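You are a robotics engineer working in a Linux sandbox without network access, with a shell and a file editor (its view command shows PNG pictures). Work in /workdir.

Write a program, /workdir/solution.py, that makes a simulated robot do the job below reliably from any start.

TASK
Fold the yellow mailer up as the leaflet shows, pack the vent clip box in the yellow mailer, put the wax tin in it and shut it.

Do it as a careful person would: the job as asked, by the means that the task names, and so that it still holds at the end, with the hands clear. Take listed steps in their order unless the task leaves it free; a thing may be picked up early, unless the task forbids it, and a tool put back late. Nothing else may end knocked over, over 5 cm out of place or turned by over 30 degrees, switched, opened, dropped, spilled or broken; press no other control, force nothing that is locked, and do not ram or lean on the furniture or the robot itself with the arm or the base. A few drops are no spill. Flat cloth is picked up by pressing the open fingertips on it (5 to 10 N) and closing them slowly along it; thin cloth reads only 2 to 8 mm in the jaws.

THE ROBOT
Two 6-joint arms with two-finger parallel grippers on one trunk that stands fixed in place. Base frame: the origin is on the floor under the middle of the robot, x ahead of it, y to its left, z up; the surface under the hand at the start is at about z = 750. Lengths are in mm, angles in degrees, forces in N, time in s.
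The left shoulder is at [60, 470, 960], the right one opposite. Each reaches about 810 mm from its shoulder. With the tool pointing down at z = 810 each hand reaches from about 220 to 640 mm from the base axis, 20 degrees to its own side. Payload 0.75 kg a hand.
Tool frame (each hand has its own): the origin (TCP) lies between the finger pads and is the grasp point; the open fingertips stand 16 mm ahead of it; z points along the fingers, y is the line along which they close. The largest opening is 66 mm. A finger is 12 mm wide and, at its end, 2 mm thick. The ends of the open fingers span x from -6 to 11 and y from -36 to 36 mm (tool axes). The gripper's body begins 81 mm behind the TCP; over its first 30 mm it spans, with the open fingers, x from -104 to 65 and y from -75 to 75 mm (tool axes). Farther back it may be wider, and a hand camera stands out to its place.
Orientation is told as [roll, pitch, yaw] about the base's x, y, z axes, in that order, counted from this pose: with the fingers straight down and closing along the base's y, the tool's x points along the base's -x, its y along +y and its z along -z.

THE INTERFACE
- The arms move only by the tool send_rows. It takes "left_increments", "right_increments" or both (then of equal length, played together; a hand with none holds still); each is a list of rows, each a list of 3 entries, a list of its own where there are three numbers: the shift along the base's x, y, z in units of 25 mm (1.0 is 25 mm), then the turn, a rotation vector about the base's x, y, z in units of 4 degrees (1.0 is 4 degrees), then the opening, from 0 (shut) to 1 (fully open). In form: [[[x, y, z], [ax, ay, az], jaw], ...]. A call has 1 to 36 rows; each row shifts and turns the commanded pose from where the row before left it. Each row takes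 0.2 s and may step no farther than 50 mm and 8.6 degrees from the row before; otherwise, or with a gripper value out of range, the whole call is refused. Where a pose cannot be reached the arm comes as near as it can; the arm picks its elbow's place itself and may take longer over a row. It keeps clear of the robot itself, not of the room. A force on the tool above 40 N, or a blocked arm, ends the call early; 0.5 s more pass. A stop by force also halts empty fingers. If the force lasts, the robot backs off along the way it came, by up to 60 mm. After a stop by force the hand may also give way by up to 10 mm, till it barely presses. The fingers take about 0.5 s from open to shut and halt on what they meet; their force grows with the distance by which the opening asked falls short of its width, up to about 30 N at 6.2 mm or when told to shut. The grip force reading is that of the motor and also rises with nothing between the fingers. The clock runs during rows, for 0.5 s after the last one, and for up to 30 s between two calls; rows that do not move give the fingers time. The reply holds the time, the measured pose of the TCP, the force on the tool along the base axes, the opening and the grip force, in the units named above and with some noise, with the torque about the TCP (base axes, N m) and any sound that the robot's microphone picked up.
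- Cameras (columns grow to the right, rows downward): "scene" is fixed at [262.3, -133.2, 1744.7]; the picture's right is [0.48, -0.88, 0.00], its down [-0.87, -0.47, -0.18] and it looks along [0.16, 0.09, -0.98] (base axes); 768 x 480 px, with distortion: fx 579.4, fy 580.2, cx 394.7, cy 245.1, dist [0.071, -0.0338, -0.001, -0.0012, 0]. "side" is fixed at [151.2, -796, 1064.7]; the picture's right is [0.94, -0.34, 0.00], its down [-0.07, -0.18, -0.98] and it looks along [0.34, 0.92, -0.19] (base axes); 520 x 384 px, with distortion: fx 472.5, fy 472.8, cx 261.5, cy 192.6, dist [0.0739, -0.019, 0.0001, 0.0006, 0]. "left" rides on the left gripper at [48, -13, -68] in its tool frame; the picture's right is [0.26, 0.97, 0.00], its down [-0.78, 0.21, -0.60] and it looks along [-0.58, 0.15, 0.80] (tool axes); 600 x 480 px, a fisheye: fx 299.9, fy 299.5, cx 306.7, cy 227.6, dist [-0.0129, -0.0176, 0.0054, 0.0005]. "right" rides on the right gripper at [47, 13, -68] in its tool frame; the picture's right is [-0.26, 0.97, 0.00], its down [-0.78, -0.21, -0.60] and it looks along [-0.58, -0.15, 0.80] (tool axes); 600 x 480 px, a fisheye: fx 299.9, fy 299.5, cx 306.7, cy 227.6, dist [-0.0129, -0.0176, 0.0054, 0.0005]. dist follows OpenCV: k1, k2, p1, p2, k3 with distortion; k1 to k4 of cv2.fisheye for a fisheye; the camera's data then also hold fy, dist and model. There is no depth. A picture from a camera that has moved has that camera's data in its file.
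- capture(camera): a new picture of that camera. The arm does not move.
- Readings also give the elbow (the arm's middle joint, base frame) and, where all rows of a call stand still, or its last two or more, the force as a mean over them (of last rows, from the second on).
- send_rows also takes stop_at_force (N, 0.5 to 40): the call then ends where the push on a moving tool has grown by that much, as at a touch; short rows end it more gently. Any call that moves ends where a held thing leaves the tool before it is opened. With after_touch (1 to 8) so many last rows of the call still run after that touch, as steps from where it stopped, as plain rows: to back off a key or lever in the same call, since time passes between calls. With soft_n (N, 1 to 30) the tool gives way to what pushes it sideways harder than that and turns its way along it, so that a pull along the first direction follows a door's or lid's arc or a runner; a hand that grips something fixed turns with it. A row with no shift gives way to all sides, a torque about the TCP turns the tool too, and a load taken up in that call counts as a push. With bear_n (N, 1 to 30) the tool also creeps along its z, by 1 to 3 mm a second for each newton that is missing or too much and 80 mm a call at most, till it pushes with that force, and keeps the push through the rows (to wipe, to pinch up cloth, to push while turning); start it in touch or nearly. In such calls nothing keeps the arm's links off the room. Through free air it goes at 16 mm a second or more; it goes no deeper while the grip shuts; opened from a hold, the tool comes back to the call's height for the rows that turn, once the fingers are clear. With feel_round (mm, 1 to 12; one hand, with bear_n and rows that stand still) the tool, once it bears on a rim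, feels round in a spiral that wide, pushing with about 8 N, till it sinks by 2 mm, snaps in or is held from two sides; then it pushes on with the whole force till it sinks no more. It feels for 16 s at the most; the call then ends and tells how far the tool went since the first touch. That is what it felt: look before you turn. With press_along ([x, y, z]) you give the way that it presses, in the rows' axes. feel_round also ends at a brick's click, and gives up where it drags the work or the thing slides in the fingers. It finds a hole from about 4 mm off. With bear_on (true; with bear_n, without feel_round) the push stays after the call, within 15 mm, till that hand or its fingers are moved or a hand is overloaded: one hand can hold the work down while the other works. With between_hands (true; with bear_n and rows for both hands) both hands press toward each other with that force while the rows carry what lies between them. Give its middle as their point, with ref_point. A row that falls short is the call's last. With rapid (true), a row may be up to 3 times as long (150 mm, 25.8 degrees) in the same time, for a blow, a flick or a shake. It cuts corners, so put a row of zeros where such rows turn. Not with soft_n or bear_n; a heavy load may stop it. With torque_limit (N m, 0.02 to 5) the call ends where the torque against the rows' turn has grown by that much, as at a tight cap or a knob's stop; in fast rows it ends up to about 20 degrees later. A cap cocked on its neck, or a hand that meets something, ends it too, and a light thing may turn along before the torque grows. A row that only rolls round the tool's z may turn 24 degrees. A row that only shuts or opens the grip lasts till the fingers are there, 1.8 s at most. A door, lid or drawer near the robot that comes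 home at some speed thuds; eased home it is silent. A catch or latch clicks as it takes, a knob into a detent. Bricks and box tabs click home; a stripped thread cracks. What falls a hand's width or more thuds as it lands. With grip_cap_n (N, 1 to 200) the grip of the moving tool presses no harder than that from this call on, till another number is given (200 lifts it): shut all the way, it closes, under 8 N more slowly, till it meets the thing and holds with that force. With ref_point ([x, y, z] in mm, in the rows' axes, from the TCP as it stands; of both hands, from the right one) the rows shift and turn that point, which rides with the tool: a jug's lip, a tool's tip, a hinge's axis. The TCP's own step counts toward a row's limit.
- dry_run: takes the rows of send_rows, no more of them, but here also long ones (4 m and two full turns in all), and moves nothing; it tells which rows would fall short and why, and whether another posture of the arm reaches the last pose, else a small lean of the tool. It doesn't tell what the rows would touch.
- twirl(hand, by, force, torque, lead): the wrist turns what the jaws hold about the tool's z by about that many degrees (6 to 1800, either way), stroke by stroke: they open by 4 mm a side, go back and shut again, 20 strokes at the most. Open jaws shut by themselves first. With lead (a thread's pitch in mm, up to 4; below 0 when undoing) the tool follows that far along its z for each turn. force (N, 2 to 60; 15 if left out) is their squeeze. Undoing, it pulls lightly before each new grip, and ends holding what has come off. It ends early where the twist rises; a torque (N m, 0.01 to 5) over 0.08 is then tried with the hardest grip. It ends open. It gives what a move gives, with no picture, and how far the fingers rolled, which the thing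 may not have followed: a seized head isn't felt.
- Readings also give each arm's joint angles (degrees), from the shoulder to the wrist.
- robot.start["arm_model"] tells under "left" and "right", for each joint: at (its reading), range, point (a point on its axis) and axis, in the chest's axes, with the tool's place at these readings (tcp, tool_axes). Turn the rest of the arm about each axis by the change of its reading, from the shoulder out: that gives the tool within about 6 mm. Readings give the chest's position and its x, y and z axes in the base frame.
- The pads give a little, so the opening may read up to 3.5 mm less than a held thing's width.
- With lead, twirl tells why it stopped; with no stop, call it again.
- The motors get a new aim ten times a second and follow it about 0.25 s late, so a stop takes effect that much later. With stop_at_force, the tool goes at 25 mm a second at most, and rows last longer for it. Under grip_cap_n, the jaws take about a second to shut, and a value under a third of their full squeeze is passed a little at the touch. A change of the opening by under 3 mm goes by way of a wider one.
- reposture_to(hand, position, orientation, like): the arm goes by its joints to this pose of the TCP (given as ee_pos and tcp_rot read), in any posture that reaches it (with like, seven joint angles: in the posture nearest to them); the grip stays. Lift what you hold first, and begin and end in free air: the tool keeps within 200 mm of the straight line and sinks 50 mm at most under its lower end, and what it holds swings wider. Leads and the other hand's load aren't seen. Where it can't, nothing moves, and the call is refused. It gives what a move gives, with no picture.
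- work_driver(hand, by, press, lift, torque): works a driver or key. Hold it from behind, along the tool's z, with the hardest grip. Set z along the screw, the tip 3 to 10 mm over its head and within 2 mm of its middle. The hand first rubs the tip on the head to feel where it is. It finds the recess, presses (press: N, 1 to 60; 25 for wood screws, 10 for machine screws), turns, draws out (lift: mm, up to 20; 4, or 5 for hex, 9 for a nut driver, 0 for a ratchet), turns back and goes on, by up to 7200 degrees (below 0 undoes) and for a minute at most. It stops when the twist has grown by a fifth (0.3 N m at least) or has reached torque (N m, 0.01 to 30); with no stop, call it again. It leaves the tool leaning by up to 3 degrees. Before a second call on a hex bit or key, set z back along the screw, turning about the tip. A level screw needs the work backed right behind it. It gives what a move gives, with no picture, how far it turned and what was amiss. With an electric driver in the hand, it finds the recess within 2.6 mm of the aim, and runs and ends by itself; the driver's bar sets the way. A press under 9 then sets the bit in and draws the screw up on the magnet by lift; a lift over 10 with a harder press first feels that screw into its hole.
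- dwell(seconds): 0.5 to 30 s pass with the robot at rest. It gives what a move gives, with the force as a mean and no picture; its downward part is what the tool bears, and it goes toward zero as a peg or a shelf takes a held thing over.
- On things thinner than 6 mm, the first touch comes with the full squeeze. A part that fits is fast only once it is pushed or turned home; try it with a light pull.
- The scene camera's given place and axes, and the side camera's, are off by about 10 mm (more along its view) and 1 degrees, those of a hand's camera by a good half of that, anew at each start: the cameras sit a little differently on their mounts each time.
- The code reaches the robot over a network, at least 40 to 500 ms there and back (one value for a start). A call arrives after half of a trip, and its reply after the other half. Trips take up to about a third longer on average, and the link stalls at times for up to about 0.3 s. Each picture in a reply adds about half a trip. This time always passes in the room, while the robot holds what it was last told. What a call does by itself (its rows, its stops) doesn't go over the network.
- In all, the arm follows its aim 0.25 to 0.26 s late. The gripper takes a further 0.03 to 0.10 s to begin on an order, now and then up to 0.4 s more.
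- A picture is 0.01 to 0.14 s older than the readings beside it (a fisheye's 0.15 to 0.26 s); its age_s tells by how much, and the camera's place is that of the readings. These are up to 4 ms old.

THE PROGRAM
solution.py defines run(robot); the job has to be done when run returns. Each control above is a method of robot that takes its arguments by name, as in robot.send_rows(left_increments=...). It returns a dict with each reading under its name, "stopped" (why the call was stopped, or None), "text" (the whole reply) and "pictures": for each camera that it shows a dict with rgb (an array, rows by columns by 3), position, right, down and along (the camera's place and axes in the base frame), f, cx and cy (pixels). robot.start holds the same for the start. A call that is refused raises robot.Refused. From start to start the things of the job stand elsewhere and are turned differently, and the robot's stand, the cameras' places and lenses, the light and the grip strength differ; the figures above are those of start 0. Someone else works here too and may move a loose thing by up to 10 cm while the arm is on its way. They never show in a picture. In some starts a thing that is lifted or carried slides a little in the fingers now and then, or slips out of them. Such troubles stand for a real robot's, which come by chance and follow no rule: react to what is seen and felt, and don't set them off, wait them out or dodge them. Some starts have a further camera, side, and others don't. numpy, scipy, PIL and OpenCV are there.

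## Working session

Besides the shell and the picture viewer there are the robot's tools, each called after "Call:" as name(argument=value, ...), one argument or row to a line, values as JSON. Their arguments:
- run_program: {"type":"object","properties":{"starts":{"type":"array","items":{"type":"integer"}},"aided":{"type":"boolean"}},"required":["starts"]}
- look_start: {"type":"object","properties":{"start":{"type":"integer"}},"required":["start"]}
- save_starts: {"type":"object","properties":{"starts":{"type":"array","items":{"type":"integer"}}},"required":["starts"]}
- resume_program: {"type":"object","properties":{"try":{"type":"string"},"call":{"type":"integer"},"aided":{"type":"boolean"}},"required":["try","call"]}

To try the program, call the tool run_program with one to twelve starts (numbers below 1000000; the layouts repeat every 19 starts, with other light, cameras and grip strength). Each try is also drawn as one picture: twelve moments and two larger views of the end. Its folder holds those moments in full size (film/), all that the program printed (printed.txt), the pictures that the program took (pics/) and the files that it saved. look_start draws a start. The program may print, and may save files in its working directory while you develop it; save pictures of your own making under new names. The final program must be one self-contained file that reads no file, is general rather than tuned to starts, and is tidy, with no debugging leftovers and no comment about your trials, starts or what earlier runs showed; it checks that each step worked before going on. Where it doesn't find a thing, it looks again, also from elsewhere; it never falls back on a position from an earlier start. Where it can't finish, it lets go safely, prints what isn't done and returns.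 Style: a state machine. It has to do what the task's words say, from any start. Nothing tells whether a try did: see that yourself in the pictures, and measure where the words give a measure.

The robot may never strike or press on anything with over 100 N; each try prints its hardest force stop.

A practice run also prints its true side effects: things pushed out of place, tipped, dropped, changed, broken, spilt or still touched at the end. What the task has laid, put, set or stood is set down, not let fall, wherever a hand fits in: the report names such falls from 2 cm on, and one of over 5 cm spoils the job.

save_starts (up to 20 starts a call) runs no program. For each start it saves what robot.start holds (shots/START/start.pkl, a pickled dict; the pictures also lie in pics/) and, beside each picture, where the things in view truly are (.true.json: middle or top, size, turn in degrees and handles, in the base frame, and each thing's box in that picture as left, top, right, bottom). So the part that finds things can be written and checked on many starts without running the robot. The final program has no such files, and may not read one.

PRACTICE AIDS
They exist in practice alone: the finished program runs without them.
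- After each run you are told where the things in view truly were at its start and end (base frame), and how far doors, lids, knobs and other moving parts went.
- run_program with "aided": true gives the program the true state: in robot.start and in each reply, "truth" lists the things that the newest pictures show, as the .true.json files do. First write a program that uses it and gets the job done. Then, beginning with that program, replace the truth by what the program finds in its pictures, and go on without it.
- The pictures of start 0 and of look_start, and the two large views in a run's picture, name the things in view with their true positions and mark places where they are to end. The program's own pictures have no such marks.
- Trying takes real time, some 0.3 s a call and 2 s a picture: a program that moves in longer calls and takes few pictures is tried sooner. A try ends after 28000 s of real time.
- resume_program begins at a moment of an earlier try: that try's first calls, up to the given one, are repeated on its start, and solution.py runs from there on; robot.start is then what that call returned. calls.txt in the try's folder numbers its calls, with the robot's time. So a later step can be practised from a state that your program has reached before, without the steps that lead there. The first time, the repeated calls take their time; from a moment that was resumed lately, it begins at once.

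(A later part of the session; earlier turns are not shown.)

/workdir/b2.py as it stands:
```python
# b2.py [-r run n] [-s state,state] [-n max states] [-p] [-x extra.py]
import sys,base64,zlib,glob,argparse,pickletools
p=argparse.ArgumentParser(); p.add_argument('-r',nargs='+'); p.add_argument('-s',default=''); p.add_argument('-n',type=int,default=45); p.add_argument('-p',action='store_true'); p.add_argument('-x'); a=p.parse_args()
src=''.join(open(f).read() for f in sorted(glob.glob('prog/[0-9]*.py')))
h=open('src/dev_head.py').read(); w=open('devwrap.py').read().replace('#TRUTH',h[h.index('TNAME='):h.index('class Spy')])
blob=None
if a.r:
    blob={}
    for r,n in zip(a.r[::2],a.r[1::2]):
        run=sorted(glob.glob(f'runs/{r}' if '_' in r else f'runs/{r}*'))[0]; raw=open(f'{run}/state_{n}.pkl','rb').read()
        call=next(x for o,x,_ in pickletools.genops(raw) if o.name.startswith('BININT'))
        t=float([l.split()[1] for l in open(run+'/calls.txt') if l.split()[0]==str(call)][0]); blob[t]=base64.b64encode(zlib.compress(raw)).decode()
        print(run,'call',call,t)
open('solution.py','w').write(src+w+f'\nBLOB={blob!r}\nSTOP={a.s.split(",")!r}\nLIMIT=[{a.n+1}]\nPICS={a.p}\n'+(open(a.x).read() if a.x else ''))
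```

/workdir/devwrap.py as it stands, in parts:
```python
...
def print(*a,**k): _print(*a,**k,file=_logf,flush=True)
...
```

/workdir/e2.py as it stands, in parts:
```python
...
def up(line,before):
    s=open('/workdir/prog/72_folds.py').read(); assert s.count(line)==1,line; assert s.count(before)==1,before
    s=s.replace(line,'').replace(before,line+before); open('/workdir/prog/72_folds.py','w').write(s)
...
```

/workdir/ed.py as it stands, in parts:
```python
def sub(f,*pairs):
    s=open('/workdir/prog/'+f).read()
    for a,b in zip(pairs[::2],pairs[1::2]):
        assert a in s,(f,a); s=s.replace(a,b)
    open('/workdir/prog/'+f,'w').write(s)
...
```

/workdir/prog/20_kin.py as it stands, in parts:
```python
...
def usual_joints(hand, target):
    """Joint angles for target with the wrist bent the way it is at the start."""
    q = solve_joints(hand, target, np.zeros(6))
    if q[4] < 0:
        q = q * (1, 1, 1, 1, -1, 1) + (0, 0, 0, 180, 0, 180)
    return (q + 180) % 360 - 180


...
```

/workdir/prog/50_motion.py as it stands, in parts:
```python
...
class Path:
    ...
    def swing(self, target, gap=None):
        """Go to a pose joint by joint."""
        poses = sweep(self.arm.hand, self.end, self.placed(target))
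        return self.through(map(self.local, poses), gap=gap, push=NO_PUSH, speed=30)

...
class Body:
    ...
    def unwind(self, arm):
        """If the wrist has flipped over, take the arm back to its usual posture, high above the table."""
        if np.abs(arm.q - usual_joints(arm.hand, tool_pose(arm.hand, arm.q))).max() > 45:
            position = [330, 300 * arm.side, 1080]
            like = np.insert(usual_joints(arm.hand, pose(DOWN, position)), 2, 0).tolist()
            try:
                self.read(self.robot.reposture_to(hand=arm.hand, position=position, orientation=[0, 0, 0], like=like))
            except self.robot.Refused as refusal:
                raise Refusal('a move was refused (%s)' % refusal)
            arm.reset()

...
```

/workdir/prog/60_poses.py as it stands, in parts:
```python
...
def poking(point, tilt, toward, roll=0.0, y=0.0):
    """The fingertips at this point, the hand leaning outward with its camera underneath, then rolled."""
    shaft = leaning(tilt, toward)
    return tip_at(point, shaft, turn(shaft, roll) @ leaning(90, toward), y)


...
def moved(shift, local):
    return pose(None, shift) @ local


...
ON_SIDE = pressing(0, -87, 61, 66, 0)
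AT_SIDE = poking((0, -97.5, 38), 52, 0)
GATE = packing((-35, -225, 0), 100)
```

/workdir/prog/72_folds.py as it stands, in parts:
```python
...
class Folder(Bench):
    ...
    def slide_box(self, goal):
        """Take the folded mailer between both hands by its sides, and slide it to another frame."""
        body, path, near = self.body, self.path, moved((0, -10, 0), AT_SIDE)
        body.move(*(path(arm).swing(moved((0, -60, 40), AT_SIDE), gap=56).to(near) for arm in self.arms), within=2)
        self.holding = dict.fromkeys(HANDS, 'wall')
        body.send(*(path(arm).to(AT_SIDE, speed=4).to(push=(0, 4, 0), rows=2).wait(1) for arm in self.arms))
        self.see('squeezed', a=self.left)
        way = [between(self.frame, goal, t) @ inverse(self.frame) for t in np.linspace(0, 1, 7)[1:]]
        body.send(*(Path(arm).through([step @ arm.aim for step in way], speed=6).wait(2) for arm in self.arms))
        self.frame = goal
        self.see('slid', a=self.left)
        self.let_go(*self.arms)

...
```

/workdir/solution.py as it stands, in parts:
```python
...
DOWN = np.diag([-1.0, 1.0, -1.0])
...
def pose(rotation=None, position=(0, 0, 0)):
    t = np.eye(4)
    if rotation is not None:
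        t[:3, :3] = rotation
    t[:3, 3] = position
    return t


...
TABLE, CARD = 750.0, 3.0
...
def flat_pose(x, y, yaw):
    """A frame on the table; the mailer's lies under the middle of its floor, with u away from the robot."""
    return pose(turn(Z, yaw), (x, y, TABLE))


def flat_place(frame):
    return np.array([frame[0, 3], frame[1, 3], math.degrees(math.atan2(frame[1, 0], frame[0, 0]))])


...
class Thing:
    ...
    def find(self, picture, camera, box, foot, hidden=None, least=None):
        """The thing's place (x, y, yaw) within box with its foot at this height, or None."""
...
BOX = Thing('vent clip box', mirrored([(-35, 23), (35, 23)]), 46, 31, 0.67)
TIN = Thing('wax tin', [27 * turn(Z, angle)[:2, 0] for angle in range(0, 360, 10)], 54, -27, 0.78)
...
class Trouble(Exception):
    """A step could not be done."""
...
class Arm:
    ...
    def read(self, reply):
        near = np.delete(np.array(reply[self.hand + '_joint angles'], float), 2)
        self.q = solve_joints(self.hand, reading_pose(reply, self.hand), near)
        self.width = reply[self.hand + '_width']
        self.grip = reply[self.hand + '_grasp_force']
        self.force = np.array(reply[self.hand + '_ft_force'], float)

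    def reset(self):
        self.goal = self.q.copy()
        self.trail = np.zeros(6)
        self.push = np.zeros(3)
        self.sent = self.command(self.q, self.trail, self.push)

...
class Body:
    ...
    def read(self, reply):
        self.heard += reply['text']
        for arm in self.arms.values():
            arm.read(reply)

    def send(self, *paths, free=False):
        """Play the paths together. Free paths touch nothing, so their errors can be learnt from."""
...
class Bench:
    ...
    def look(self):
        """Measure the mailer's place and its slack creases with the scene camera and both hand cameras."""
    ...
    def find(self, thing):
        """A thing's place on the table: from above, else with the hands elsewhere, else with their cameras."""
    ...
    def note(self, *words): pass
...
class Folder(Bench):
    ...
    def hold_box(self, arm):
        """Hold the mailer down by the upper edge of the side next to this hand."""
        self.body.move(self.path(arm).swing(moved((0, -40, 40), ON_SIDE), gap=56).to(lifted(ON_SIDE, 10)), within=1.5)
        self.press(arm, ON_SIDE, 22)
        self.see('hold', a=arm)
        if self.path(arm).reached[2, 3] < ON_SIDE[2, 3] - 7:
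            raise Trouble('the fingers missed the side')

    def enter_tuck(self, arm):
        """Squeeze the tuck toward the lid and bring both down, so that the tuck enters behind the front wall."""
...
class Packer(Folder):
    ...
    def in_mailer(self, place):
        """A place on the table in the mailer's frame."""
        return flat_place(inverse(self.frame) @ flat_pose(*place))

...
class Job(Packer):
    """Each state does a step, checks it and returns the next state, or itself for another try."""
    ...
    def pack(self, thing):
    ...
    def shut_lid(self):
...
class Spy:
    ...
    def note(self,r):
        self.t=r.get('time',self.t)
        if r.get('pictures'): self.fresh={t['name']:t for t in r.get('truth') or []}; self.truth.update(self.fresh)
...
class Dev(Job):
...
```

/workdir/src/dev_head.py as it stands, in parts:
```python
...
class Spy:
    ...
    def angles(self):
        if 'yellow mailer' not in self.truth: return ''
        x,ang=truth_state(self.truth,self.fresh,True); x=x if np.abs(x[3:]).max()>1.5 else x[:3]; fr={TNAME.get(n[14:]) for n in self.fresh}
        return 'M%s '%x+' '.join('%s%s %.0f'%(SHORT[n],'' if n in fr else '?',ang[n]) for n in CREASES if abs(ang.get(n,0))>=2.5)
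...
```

```bash
cd /workdir && sed -n 1,78p prog/30_model.py && python3 - <<'E'
from ed import *
sub('prog/60_poses.py',"AT_SIDE = poking((0, -97.5, 38), 52, 0)","AT_SIDE = poking((-4, -97.5, 38), 52, 0)")
sub('prog/72_folds.py',"swing(moved((0, -60, 40), AT_SIDE), gap=56)","swing(moved((0, -60, 40), AT_SIDE), gap=50)")
E
(timeout 500 python3 n5.py | head -40) ; timeout 400 python3 fake.py 0
```

```text
# ---------------------------------------------------------------- the mailer as hinged panels

TABLE, CARD = 750.0, 3.0
HALF_DEPTH, HALF_WIDTH, WALL = 46.5, 93.2, 59.2
EAR_HINGE, WING_HINGE = 90.0, 82.0
LID_HINGE, TUCK_HINGE = HALF_DEPTH + WALL, 195.4
TOP_HINGE, INNER_HINGE = 152.3, 159.1


def mirrored(half):
    """A whole outline from its left half."""
    return list(half) + [(u, -v) for u, v in reversed(half)]


def make_panels():
    """For each panel: its parent, a point of its crease, the crease's axis and the outline, all in the flat blank."""
    panels = {
        'floor': (None, (0, 0), Z, mirrored([(-HALF_DEPTH, HALF_WIDTH), (HALF_DEPTH, HALF_WIDTH)])),
        'front': ('floor', (-HALF_DEPTH, 0), Y,
                  mirrored([(-95, 2), (-100, 8.8), (-105.1, 10), (-105.1, EAR_HINGE), (-HALF_DEPTH, EAR_HINGE)])),
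        'back': ('floor', (HALF_DEPTH, 0), -Y, mirrored([(HALF_DEPTH, EAR_HINGE), (LID_HINGE, EAR_HINGE)])),
        'lid': ('back', (LID_HINGE, 0), -Y, mirrored([(LID_HINGE, WING_HINGE), (TUCK_HINGE, WING_HINGE)])),
        'tuck': ('lid', (TUCK_HINGE, 0), -Y,
                 mirrored([(TUCK_HINGE, 76.7), (234, 76.7), (242, 74.6), (247.4, 69), (249.4, 61)]))}
    ear = [(50.5, EAR_HINGE), (50.5, 128.7), (54, 132), (87.7, 132), (103, 107.5), (103.5, EAR_HINGE)]
    for hand, s in SIDE.items():
        for name, parent, crease, outline in (
                ('front ear', 'front', EAR_HINGE, [(-u, v) for u, v in ear]),
                ('back ear', 'back', EAR_HINGE, ear),
                ('outer', 'floor', HALF_WIDTH,
                 [(-47.7, HALF_WIDTH), (-47.7, TOP_HINGE), (47.7, TOP_HINGE), (47.7, HALF_WIDTH)]),
                ('top', hand + ' outer', TOP_HINGE,
                 [(-44, TOP_HINGE), (-43.7, INNER_HINGE), (43.7, INNER_HINGE), (44, TOP_HINGE)]),
                ('inner', hand + ' top', INNER_HINGE,
                 [(-43.7, INNER_HINGE), (-41, 216.2), (41, 216.2), (43.7, INNER_HINGE)]),
                ('wing', 'lid', WING_HINGE, [(109.4, WING_HINGE), (112.3, 93.6), (118.9, 105.1), (134, 121.5),
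                                             (146.8, 132), (171.7, 132), (188.9, WING_HINGE)])):
            panels[hand + ' ' + name] = (parent, (0, s * crease), s * X, [(u, s * v) for u, v in outline])
    return {name: (parent, np.r_[point, CARD / 2], axis, np.array(outline, float))
            for name, (parent, point, axis, outline) in panels.items()}


PANELS = make_panels()
CREASES = [name for name in PANELS if name != 'floor']


def panel_poses(angles):
    """For each panel, the motion from its place in the flat blank to its place at these crease angles."""
    poses = {'floor': np.eye(4)}
    for name in CREASES:
        parent, point, axis, _ = PANELS[name]
        poses[name] = poses[parent] @ about(point, axis, angles.get(name, 0.0))
    return poses


def flat_pose(x, y, yaw):
    """A frame on the table; the mailer's lies under the middle of its floor, with u away from the robot."""
    return pose(turn(Z, yaw), (x, y, TABLE))


def flat_place(frame):
    return np.array([frame[0, 3], frame[1, 3], math.degrees(math.atan2(frame[1, 0], frame[0, 0]))])


BORDERS = {name: ConvexHull(panel[3]).equations for name, panel in PANELS.items()}


def outside(name, points):
    """How far points of the flat blank lie outside a panel (below zero inside)."""
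    return (points[..., :2] @ BORDERS[name][:, :2].T + BORDERS[name][:, 2]).max(-1)


def card_distance(points, angles):
    """The distance from points in the mailer's frame to the nearest card."""
    local = {name: apply(inverse(t), points) for name, t in panel_poses(angles).items()}
    return np.min([np.hypot(np.maximum(outside(name, p), 0), p[..., 2] - CARD / 2) for name, p in local.items()], 0)
shove back -10 -30
shove back -10 -45
shove back -10 -5
  shut_lid/let_go l: f+b-left wing 1@0/7   
  shut_lid/let_go r: f-b-right wing 1@0/7   
lid at +22 -10
right_wing left_wing fold_tuck fold_tuck shut_lid shut_lid retire The mailer is folded, packed and shut.
  right_wing/fold_wing r: f+-right wing 4@20/23   
  right_wing/fold_wing r: f+-right wing 4@4/10; f--lid 5@4/10   
  right_wing/let_go l: f+b-tuck -10@0/16; f+-tuck -1@8/16; f+-lid 0@4/16   
  left_wing/fold_wing l: f--left wing 4@20/23   
  left_wing/fold_wing l: f--left wing 4@4/10; f+-lid 5@4/10   
  fold_tuck/crease_tuck r: f-b-tuck -10@0/10; f--tuck -6@4/10; f--lid -3@4/10   
  shut_lid/hold_box l: f+-left wing 2@8/10   
  shut_lid/enter_tuck r: f+-tuck 5@20/22   
aside -10 0
  pack_box/let_go l: f+b-left wing 1@0/7   
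  pack_box/let_go r: f-b-right wing 1@0/7   
  pack_box/let_go l: f+b-left wing 1@0/7   
  pack_box/let_go r: f-b-right wing 1@0/7   
aside -10 1
  pack_box/let_go l: f+b-left wing 1@0/7   
  pack_box/let_go r: f-b-right wing 1@0/7   
  pack_box/let_go l: f+b-left wing 1@0/7   
  pack_box/let_go r: f-b-right wing 1@0/7   
shove back 30 -30
shove back 30 -45
shove back 30 -5
  shut_lid/let_go l: f+b-left wing 1@0/7   
  shut_lid/let_go r: f-b-right wing 1@0/7   
lid at +22 30
right_wing left_wing fold_tuck fold_tuck shut_lid shut_lid retire The mailer is folded, packed and shut.
  right_wing/fold_wing r: f+-right wing 4@20/23   
  right_wing/fold_wing r: f+-right wing 4@4/10; f--lid 5@4/10   
  right_wing/let_go l: f+b-tuck -10@0/16; f+-tuck -1@8/16; f+-lid 0@4/16   
  left_wing/fold_wing l: f--left wing 4@20/22   
  left_wing/fold_wing l: f--left wing 4@4/10; f+-lid 5@4/10   
  fold_tuck/crease_tuck r: f-b-tuck -10@0/10; f--tuck -6@4/10; f--lid -3@4/10   
  shut_lid/hold_box l: f+-left wing 2@8/10   
  shut_lid/enter_tuck r:    reach 597
place_blank lift_front lift_back stand_front stand_back right_ears right_ears left_ears left_ears left_side left_side left_side left_side right_side right_side right_side pack_box pack_tin right_wing left_wing fold_tuck fold_tuck shut_lid shut_lid retire The mailer is folded, packed and shut.
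t 834.5999999999995 looks 29 calls 185
  place_blank/let_go l: f+-table 2@0/8; f--table 2@0/8   
  place_blank/let_go r: f+-table 2@0/8; f--table 2@0/8   
  lift_front/hook_front r: rail-stand 4@4/35   
  lift_front/hook_front r: f+-front 2@4/11   
  lift_back/crease_back r: f+-front 6@24/28   
  lift_back/crease_back l: f+b-lid -13@0/22; rail-tuck -12@0/22; rail-lid -12@0/22   
  stand_front/bend_front r: rail-stand 6@0/27; d405-other d405 11@24/27   
  stand_front/bend_front r: f+-front -2@4/15; d405-other d405 15@0/15   
  stand_back/bend_back r: f+-tuck 3@24/26; f+-right wing 4@24/26   
  stand_back/bend_back r: d405-tuck -20@4/21; f-b-lid -13@2/21; f+b-right wing -13@6/21   
  right_ears/fold_ear r: f+-right front ear -2@4/11; f--right front ear -2@4/11; rail-right wing 0@0/11   
  right_ears/fold_ear r: rail-right wing -7@0/11; f--right back ear -3@4/11; f+-right back ear -2@4/11   
  left_ears/let_go l: f+-table 2@0/8; f--table 2@0/8   
  left_ears/fold_ear l: f--left front ear -2@4/11; f+-left front ear -2@4/11; rail-left wing 0@0/11   
  left_ears/fold_ear l: rail-left wing -7@0/11; f+-left back ear -3@4/11; f--left back ear -2@4/11   
  left_side/let_go r: f+-table 2@0/8; f--table 2@0/8   
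  left_side/raise_flap r: f+-front -2@4/7; f--front 0@4/7   
  left_side/raise_flap l: f--left inner -3@6/14; f+-left inner 0@4/14   
  left_side/let_go l: f+-left inner -10@10/32; f+-left top -5@24/32; f+-left outer -4@24/32   
  left_side/let_go r: f+-right front ear -1@4/14; f--right back ear -1@4/14; rail-right wing 5@0/14   
  left_side/let_go l: f-b-front 4@0/15; d405-tuck 5@0/15   
  left_side/let_go r: f+-right front ear -1@4/15; f--right back ear -1@4/15; rail-right wing 5@0/15   
  right_side/get_under_flap l: f--left top -7@4/6; f--left outer -5@4/6; f--left front ear -5@4/6   
  right_side/get_under_flap r: f+-right inner 4@4/6; f--right inner 4@4/6   
  right_side/seat_tabs r: rail-other rail 11@8/11   
  right_side/seat_tabs r: rail-other rail 11@0/7   
  right_side/seat_tabs r: rail-other rail 11@8/11   
  right_side/seat_tabs r: rail-other rail 11@0/7   
  right_side/seat_tabs r: rail-other rail 11@8/11   
  right_side/seat_tabs r: rail-other rail 11@0/7   
  right_side/let_go r: f--right inner -10@8/32; f--right top -5@24/32; f--right outer -4@24/32   
  right_side/seat_tabs r: rail-other rail 11@8/11   
  right_side/let_go l: rail-other rail 10@0/15   
  right_side/let_go r: f+b-front 6@0/15; rail-other rail 11@0/15   
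  pack_box/set_down l: f+-front 6@6/8; f--front 6@6/8   
  pack_tin/set_down r: f+-front 6@6/8; f--front 6@6/8   
  right_wing/fold_wing r: f+-right wing 0@20/22; f--right wing 5@20/22   
  right_wing/fold_wing r: f--lid 2@4/10; f--right wing 3@4/10; f+-right wing 4@4/10   
  right_wing/let_go l: f+b-tuck -10@0/16; f+-tuck -6@6/16; f+-lid -3@4/16   
  left_wing/fold_wing l: f--left wing 0@20/22; f+-left wing 5@20/22   
  left_wing/fold_wing l: f+-lid 2@4/10; f+-left wing 3@4/10; f--left wing 4@4/10   
  fold_tuck/crease_tuck r: f--tuck -11@6/10; f-b-tuck -10@0/10; f--lid 1@4/10   
  shut_lid/hold_box l: f+-left wing 2@8/10   
  shut_lid/enter_tuck r: f+-tuck 6@20/22   Traceback (most recent call last):
  File "<stdin>", line 2, in <module>
  File "/workdir/ed.py", line 2, in sub
    s=open('/workdir/prog/'+f).read()
      ~~~~^^^^^^^^^^^^^^^^^^^^
FileNotFoundError: [Errno 2] No such file or directory: '/workdir/prog/prog/60_poses.py'
```

```bash
cd /workdir && python3 - <<'E'
from ed import *
sub('60_poses.py',"AT_SIDE = poking((0, -97.5, 38), 52, 0)","AT_SIDE = poking((-4, -97.5, 38), 52, 0)")
sub('72_folds.py',"swing(moved((0, -60, 40), AT_SIDE), gap=56)","swing(moved((0, -60, 40), AT_SIDE), gap=50)")
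E
(timeout 500 python3 n5.py | grep -v "wing/\|tuck/" | head -24); ls shots | tr '\n' ' '; for s in 0 1 2 3 4 5 6 7 8 9 10 11 12 13 14 15 16 17 18; do python3 - <<E
import json,glob
f=glob.glob('shots/$s/pics/*scene*.true.json')
if f:
    t=json.load(open(f[0])); t=t if isinstance(t,list) else t.get('things',t)
    print($s,[(x['name'][-6:],[round(v) for v in x['centre'][:2]],round(x['yaw'])) for x in t if x['name'] in('yellow mailer','vent clip box','wax tin')])
E
done; cat sm.py; cat runs/062_start116/calls.txt | tail -3
```

```text
shove back -10 -30
shove back -10 -45
shove back -10 -5
  shut_lid/let_go l: f+b-left wing 4@0/7   
  shut_lid/let_go r: f-b-right wing 4@0/7   
lid at +22 -10
right_wing left_wing fold_tuck fold_tuck shut_lid shut_lid retire The mailer is folded, packed and shut.
  shut_lid/hold_box l: f+-left wing 2@8/10   
  shut_lid/enter_tuck r: f+-tuck 5@20/22   
aside -10 0
  pack_box/let_go l: f+b-left wing 4@0/8   
  pack_box/let_go r: f-b-right wing 4@0/8   
  pack_box/let_go l: f+b-left wing 4@0/7   
  pack_box/let_go r: f-b-right wing 4@0/7   
aside -10 1
  pack_box/let_go l: f+b-left wing 4@0/7   
  pack_box/let_go r: f-b-right wing 4@0/7   
  pack_box/let_go l: f+b-left wing 4@0/7   
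  pack_box/let_go r: f-b-right wing 4@0/7   
shove back 30 -30
shove back 30 -45
shove back 30 -5
  shut_lid/let_go l: f+b-left wing 4@0/7   
  shut_lid/let_go r: f-b-right wing 4@0/7   
0 1 10 11 12 13 14 15 16 17 18 2 3 4 5 6 7 8 9 0 [('mailer', [361, 2], -79), ('ip box', [459, 228], -75), ('ax tin', [540, -219], 13)]
1 [('mailer', [353, 0], -69), ('ip box', [478, 285], -34), ('ax tin', [531, -134], -68)]
2 [('mailer', [349, 65], -106), ('ip box', [538, 235], 8), ('ax tin', [555, -213], -40)]
3 [('mailer', [349, 2], -70), ('ip box', [565, 209], 127), ('ax tin', [460, -253], 92)]
4 [('mailer', [378, 115], -75), ('ip box', [420, 338], 91), ('ax tin', [339, -185], 13)]
5 [('mailer', [381, 16], -115), ('ip box', [557, 190], -39), ('ax tin', [381, -228], -19)]
6 [('mailer', [349, -67], -95), ('ip box', [488, 117], 87), ('ax tin', [562, -269], 27)]
7 [('mailer', [380, 99], -89), ('ip box', [533, 333], 135), ('ax tin', [551, -179], 128)]
8 [('mailer', [357, -109], -96), ('ip box', [462, 168], -141), ('ax tin', [591, -323], -115)]
9 [('mailer', [367, -27], -109), ('ip box', [343, 211], 36), ('ax tin', [520, -273], 160)]
10 [('mailer', [380, 55], -110), ('ip box', [549, 220], 121), ('ax tin', [579, -158], -117)]
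11 [('mailer', [351, -79], -87), ('ip box', [490, 161], -86), ('ax tin', [498, -309], -136)]
12 [('mailer', [370, 75], -84), ('ip box', [506, 272], -175), ('ax tin', [426, -203], -65)]
13 [('mailer', [400, 25], -91), ('ip box', [561, 213], -38), ('ax tin', [479, -226], 122)]
14 [('mailer', [370, 50], -90), ('ip box', [470, 282], 16), ('ax tin', [354, -222], -72)]
15 [('mailer', [367, 131], -81), ('ip box', [499, 334], -18), ('ax tin', [495, -61], 146)]
16 [('mailer', [350, -22], -76), ('ip box', [556, 219], 84), ('ax tin', [466, -286], 36)]
17 [('mailer', [368, -58], -99), ('ip box', [560, 216], 115), ('ax tin', [577, -282], -51)]
18 [('mailer', [348, -52], -100), ('ip box', [485, 141], -14), ('ax tin', [407, -275], 179)]
# sm.py run [-a]: condensed logs
import sys,glob,re
for r in sorted(glob.glob('/workdir/runs/%s*'%sys.argv[1])):
    if len(sys.argv)>2 and sys.argv[2][0]!='-' and not any(r.endswith('start'+a) for a in sys.argv[2].split(',')): continue
    print('##',r[14:]); o=''
    for l in open(r+'/log.txt'):
        l=l.strip()
        if l.startswith('=='):
            w=l.split(); o+='\n%s.%s@%s'%(w[1],w[2],w[4]); continue
        if l.startswith('look'):
            m=re.match(r'look\d+ (\S+)/(\d+) (\[.*?\])(.*)',l); rest=m.group(4)
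            o+=' |'+(' q'+m.group(1) if float(m.group(1))<.65 else '')+m.group(3)+rest; continue
        if l.startswith('spot'):
            m=re.match(r'spot\d+ (\w+) (\w+) (None|\[.*?\]) (\S+)( true\[(.*)\])?',l)
            if m.group(3)=='None' or not m.group(5): o+=' '+l[4:]
            else:
                a=list(map(float,m.group(3)[1:-1].split())); b=list(map(float,m.group(6).split()))
                if max(abs(a[0]-b[0]),abs(a[1]-b[1]))>(6 if m.group(2)=='scene' else 3) or float(m.group(4))<.74 or m.group(1)=='box' and abs((a[2]-b[3]+90)%180-90)>5: o+=' '+l[4:]
            continue
        if l.startswith(('press','calib','ahead','click True','dragged')) or 'left the tool' in l and not re.search('pack|room',o.split('\n')[-1]): continue
        if 'heard: click' in l: o+=' click'; continue
        m=re.match(r'([\w ]+?) +(\[.*?\]) F\[(.*?)\] w(\S+)( @\d+)?(.*)',l)
        if m:
            f=max(abs(float(x)) for x in m.group(3).split()); rest=m.group(6)
            if m.group(1) in('held','put','lifted','under','tilted','clamped','front ear','back ear','front up') and f<25 and 'M[' not in rest and '-a' not in sys.argv: continue
            if m.group(1) in('lifted','tilted','front up') and '-a' not in sys.argv: continue
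            if m.group(1) in('90 72','in','stroked','12 118','58 118','72 112','tuck','under','front bent','back bent','wing','home') and f<30 and '-a' not in sys.argv: continue
            o+=' <%s>%s%s'%(m.group(1),' F%.0f'%f if f>=25 else '',rest); continue
        o+=' '+l
    print(o[1:] if '-a' in sys.argv else re.sub(r'(\d+)\.(\w{1,2})\w*?_(\w)\w*@',r'\1\2\3@',o[1:]).replace('\n',' ; '))
342 758.1 s capture
343 758.4 s capture
344 767.3 s send_rows
```

```bash
cd /workdir && cat > x2.py <<'E'
LAY={(349,65):'',(367,-27):'C1',(351,-79):'C2',(348,-52):'',(361,2):'B1',(353,0):'B2',(378,115):'D',(357,-109):'E'}
def case(s):
    c=[t['centre'] for t in s.body.robot.start['truth'] if t['name']=='yellow mailer'][0]
    return LAY[min(LAY,key=lambda k:abs(k[0]-c[0])+abs(k[1]-c[1]))]
def first(s): return s.tries[s.state]==1
def _enter_tuck(s,arm):
    if case(s)=='E' and first(s):
        print('FORCED shallow tuck'); s.angles['front']-=50; Job.enter_tuck(s,arm); s.angles['front']+=50; return
    Job.enter_tuck(s,arm)
    if case(s)=='C1' and first(s): raise Trouble('FORCED after enter')
Dev.enter_tuck=_enter_tuck
def _shut(s):
    if case(s)=='B2' and first(s):
        print('FORCED slide to the edge'); s.slide_box(moved((-22,10,0),s.home)@flat_pose(0,0,6)@pose(None,(0,0,-TABLE))); s.look()
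    if case(s)=='C2' and first(s):
        print('FORCED half'); send=s.body.send
        s.hold_box(s.left)
        def cut(*paths,free=False):
            if not free and len(paths[0].steps)>20:
                paths[0].steps=paths[0].steps[:len(paths[0].steps)*4//10]; s.body.send=send; del s.body.send; send(*paths); raise Trouble('FORCED half way')
            send(*paths,free=free)
        s.body.send=cut
        s.enter_tuck(s.right)
    return Job.shut_lid(s)
Dev.shut_lid=_shut
def _pack(s,thing):
    if first(s) and (case(s),thing) in (('B1',BOX),('B2',TIN)):
        p=s.find(thing); d=s.in_mailer(p); goal=moved((np.clip(d[0]-130,0,55),np.clip(d[1]-np.sign(d[1])*135,-90,90),0),s.frame); print('FORCED near',d,flat_place(goal))
        s.slide_box(goal); s.look()
    if first(s) and case(s)=='D' and thing is BOX:
        arm=s.left; position=[400,300,1000]; q=usual_joints('left',pose(DOWN,position)); q[3]+=180 if q[3]<0 else -180; q[4]*=-1; q[5]+=180 if q[5]<0 else -180
        try:
            r=s.body.robot.r.reposture_to(hand='left',position=position,orientation=[0,0,0],like=np.insert(q,2,0).tolist()); s.body.read(r); arm.reset(); print('FORCED flip',q,arm.q)
        except s.body.robot.Refused as e: print('flip refused',e)
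        raise Trouble('FORCED flip')
    return Job.pack(s,thing)
Dev.pack=_pack
def _rp(self,**k):
    r=self.r.reposture_to(**k); self.calls+=1; self.note(r); print('   reposture',r['left_joint angles'],r['stopped']); return r
Spy.reposture_to=_rp
E
python3 b2.py -p -x x2.py && python3 -m py_compile solution.py && grep -n "def usual_joints" -A14 prog/20_kin.py
```

```text
45:def usual_joints(hand, target):
46-    """Joint angles for target with the wrist bent the way it is at the start."""
47-    q = solve_joints(hand, target, np.zeros(6))
48-    if q[4] < 0:
49-        q = q * (1, 1, 1, 1, -1, 1) + (0, 0, 0, 180, 0, 180)
50-    return (q + 180) % 360 - 180
51-
52-
53-def sweep(hand, start, end):
54-    """Tool poses from start to end, joint by joint, so that the wrist turns the way that its range allows."""
55-    first, last = usual_joints(hand, start), usual_joints(hand, end)
56-    return [tool_pose(hand, q) for q in np.linspace(first, last, int(np.abs(last - first).max() / 5) + 2)[1:]]
57-
58-
59-def jacobian(hand, q):
```

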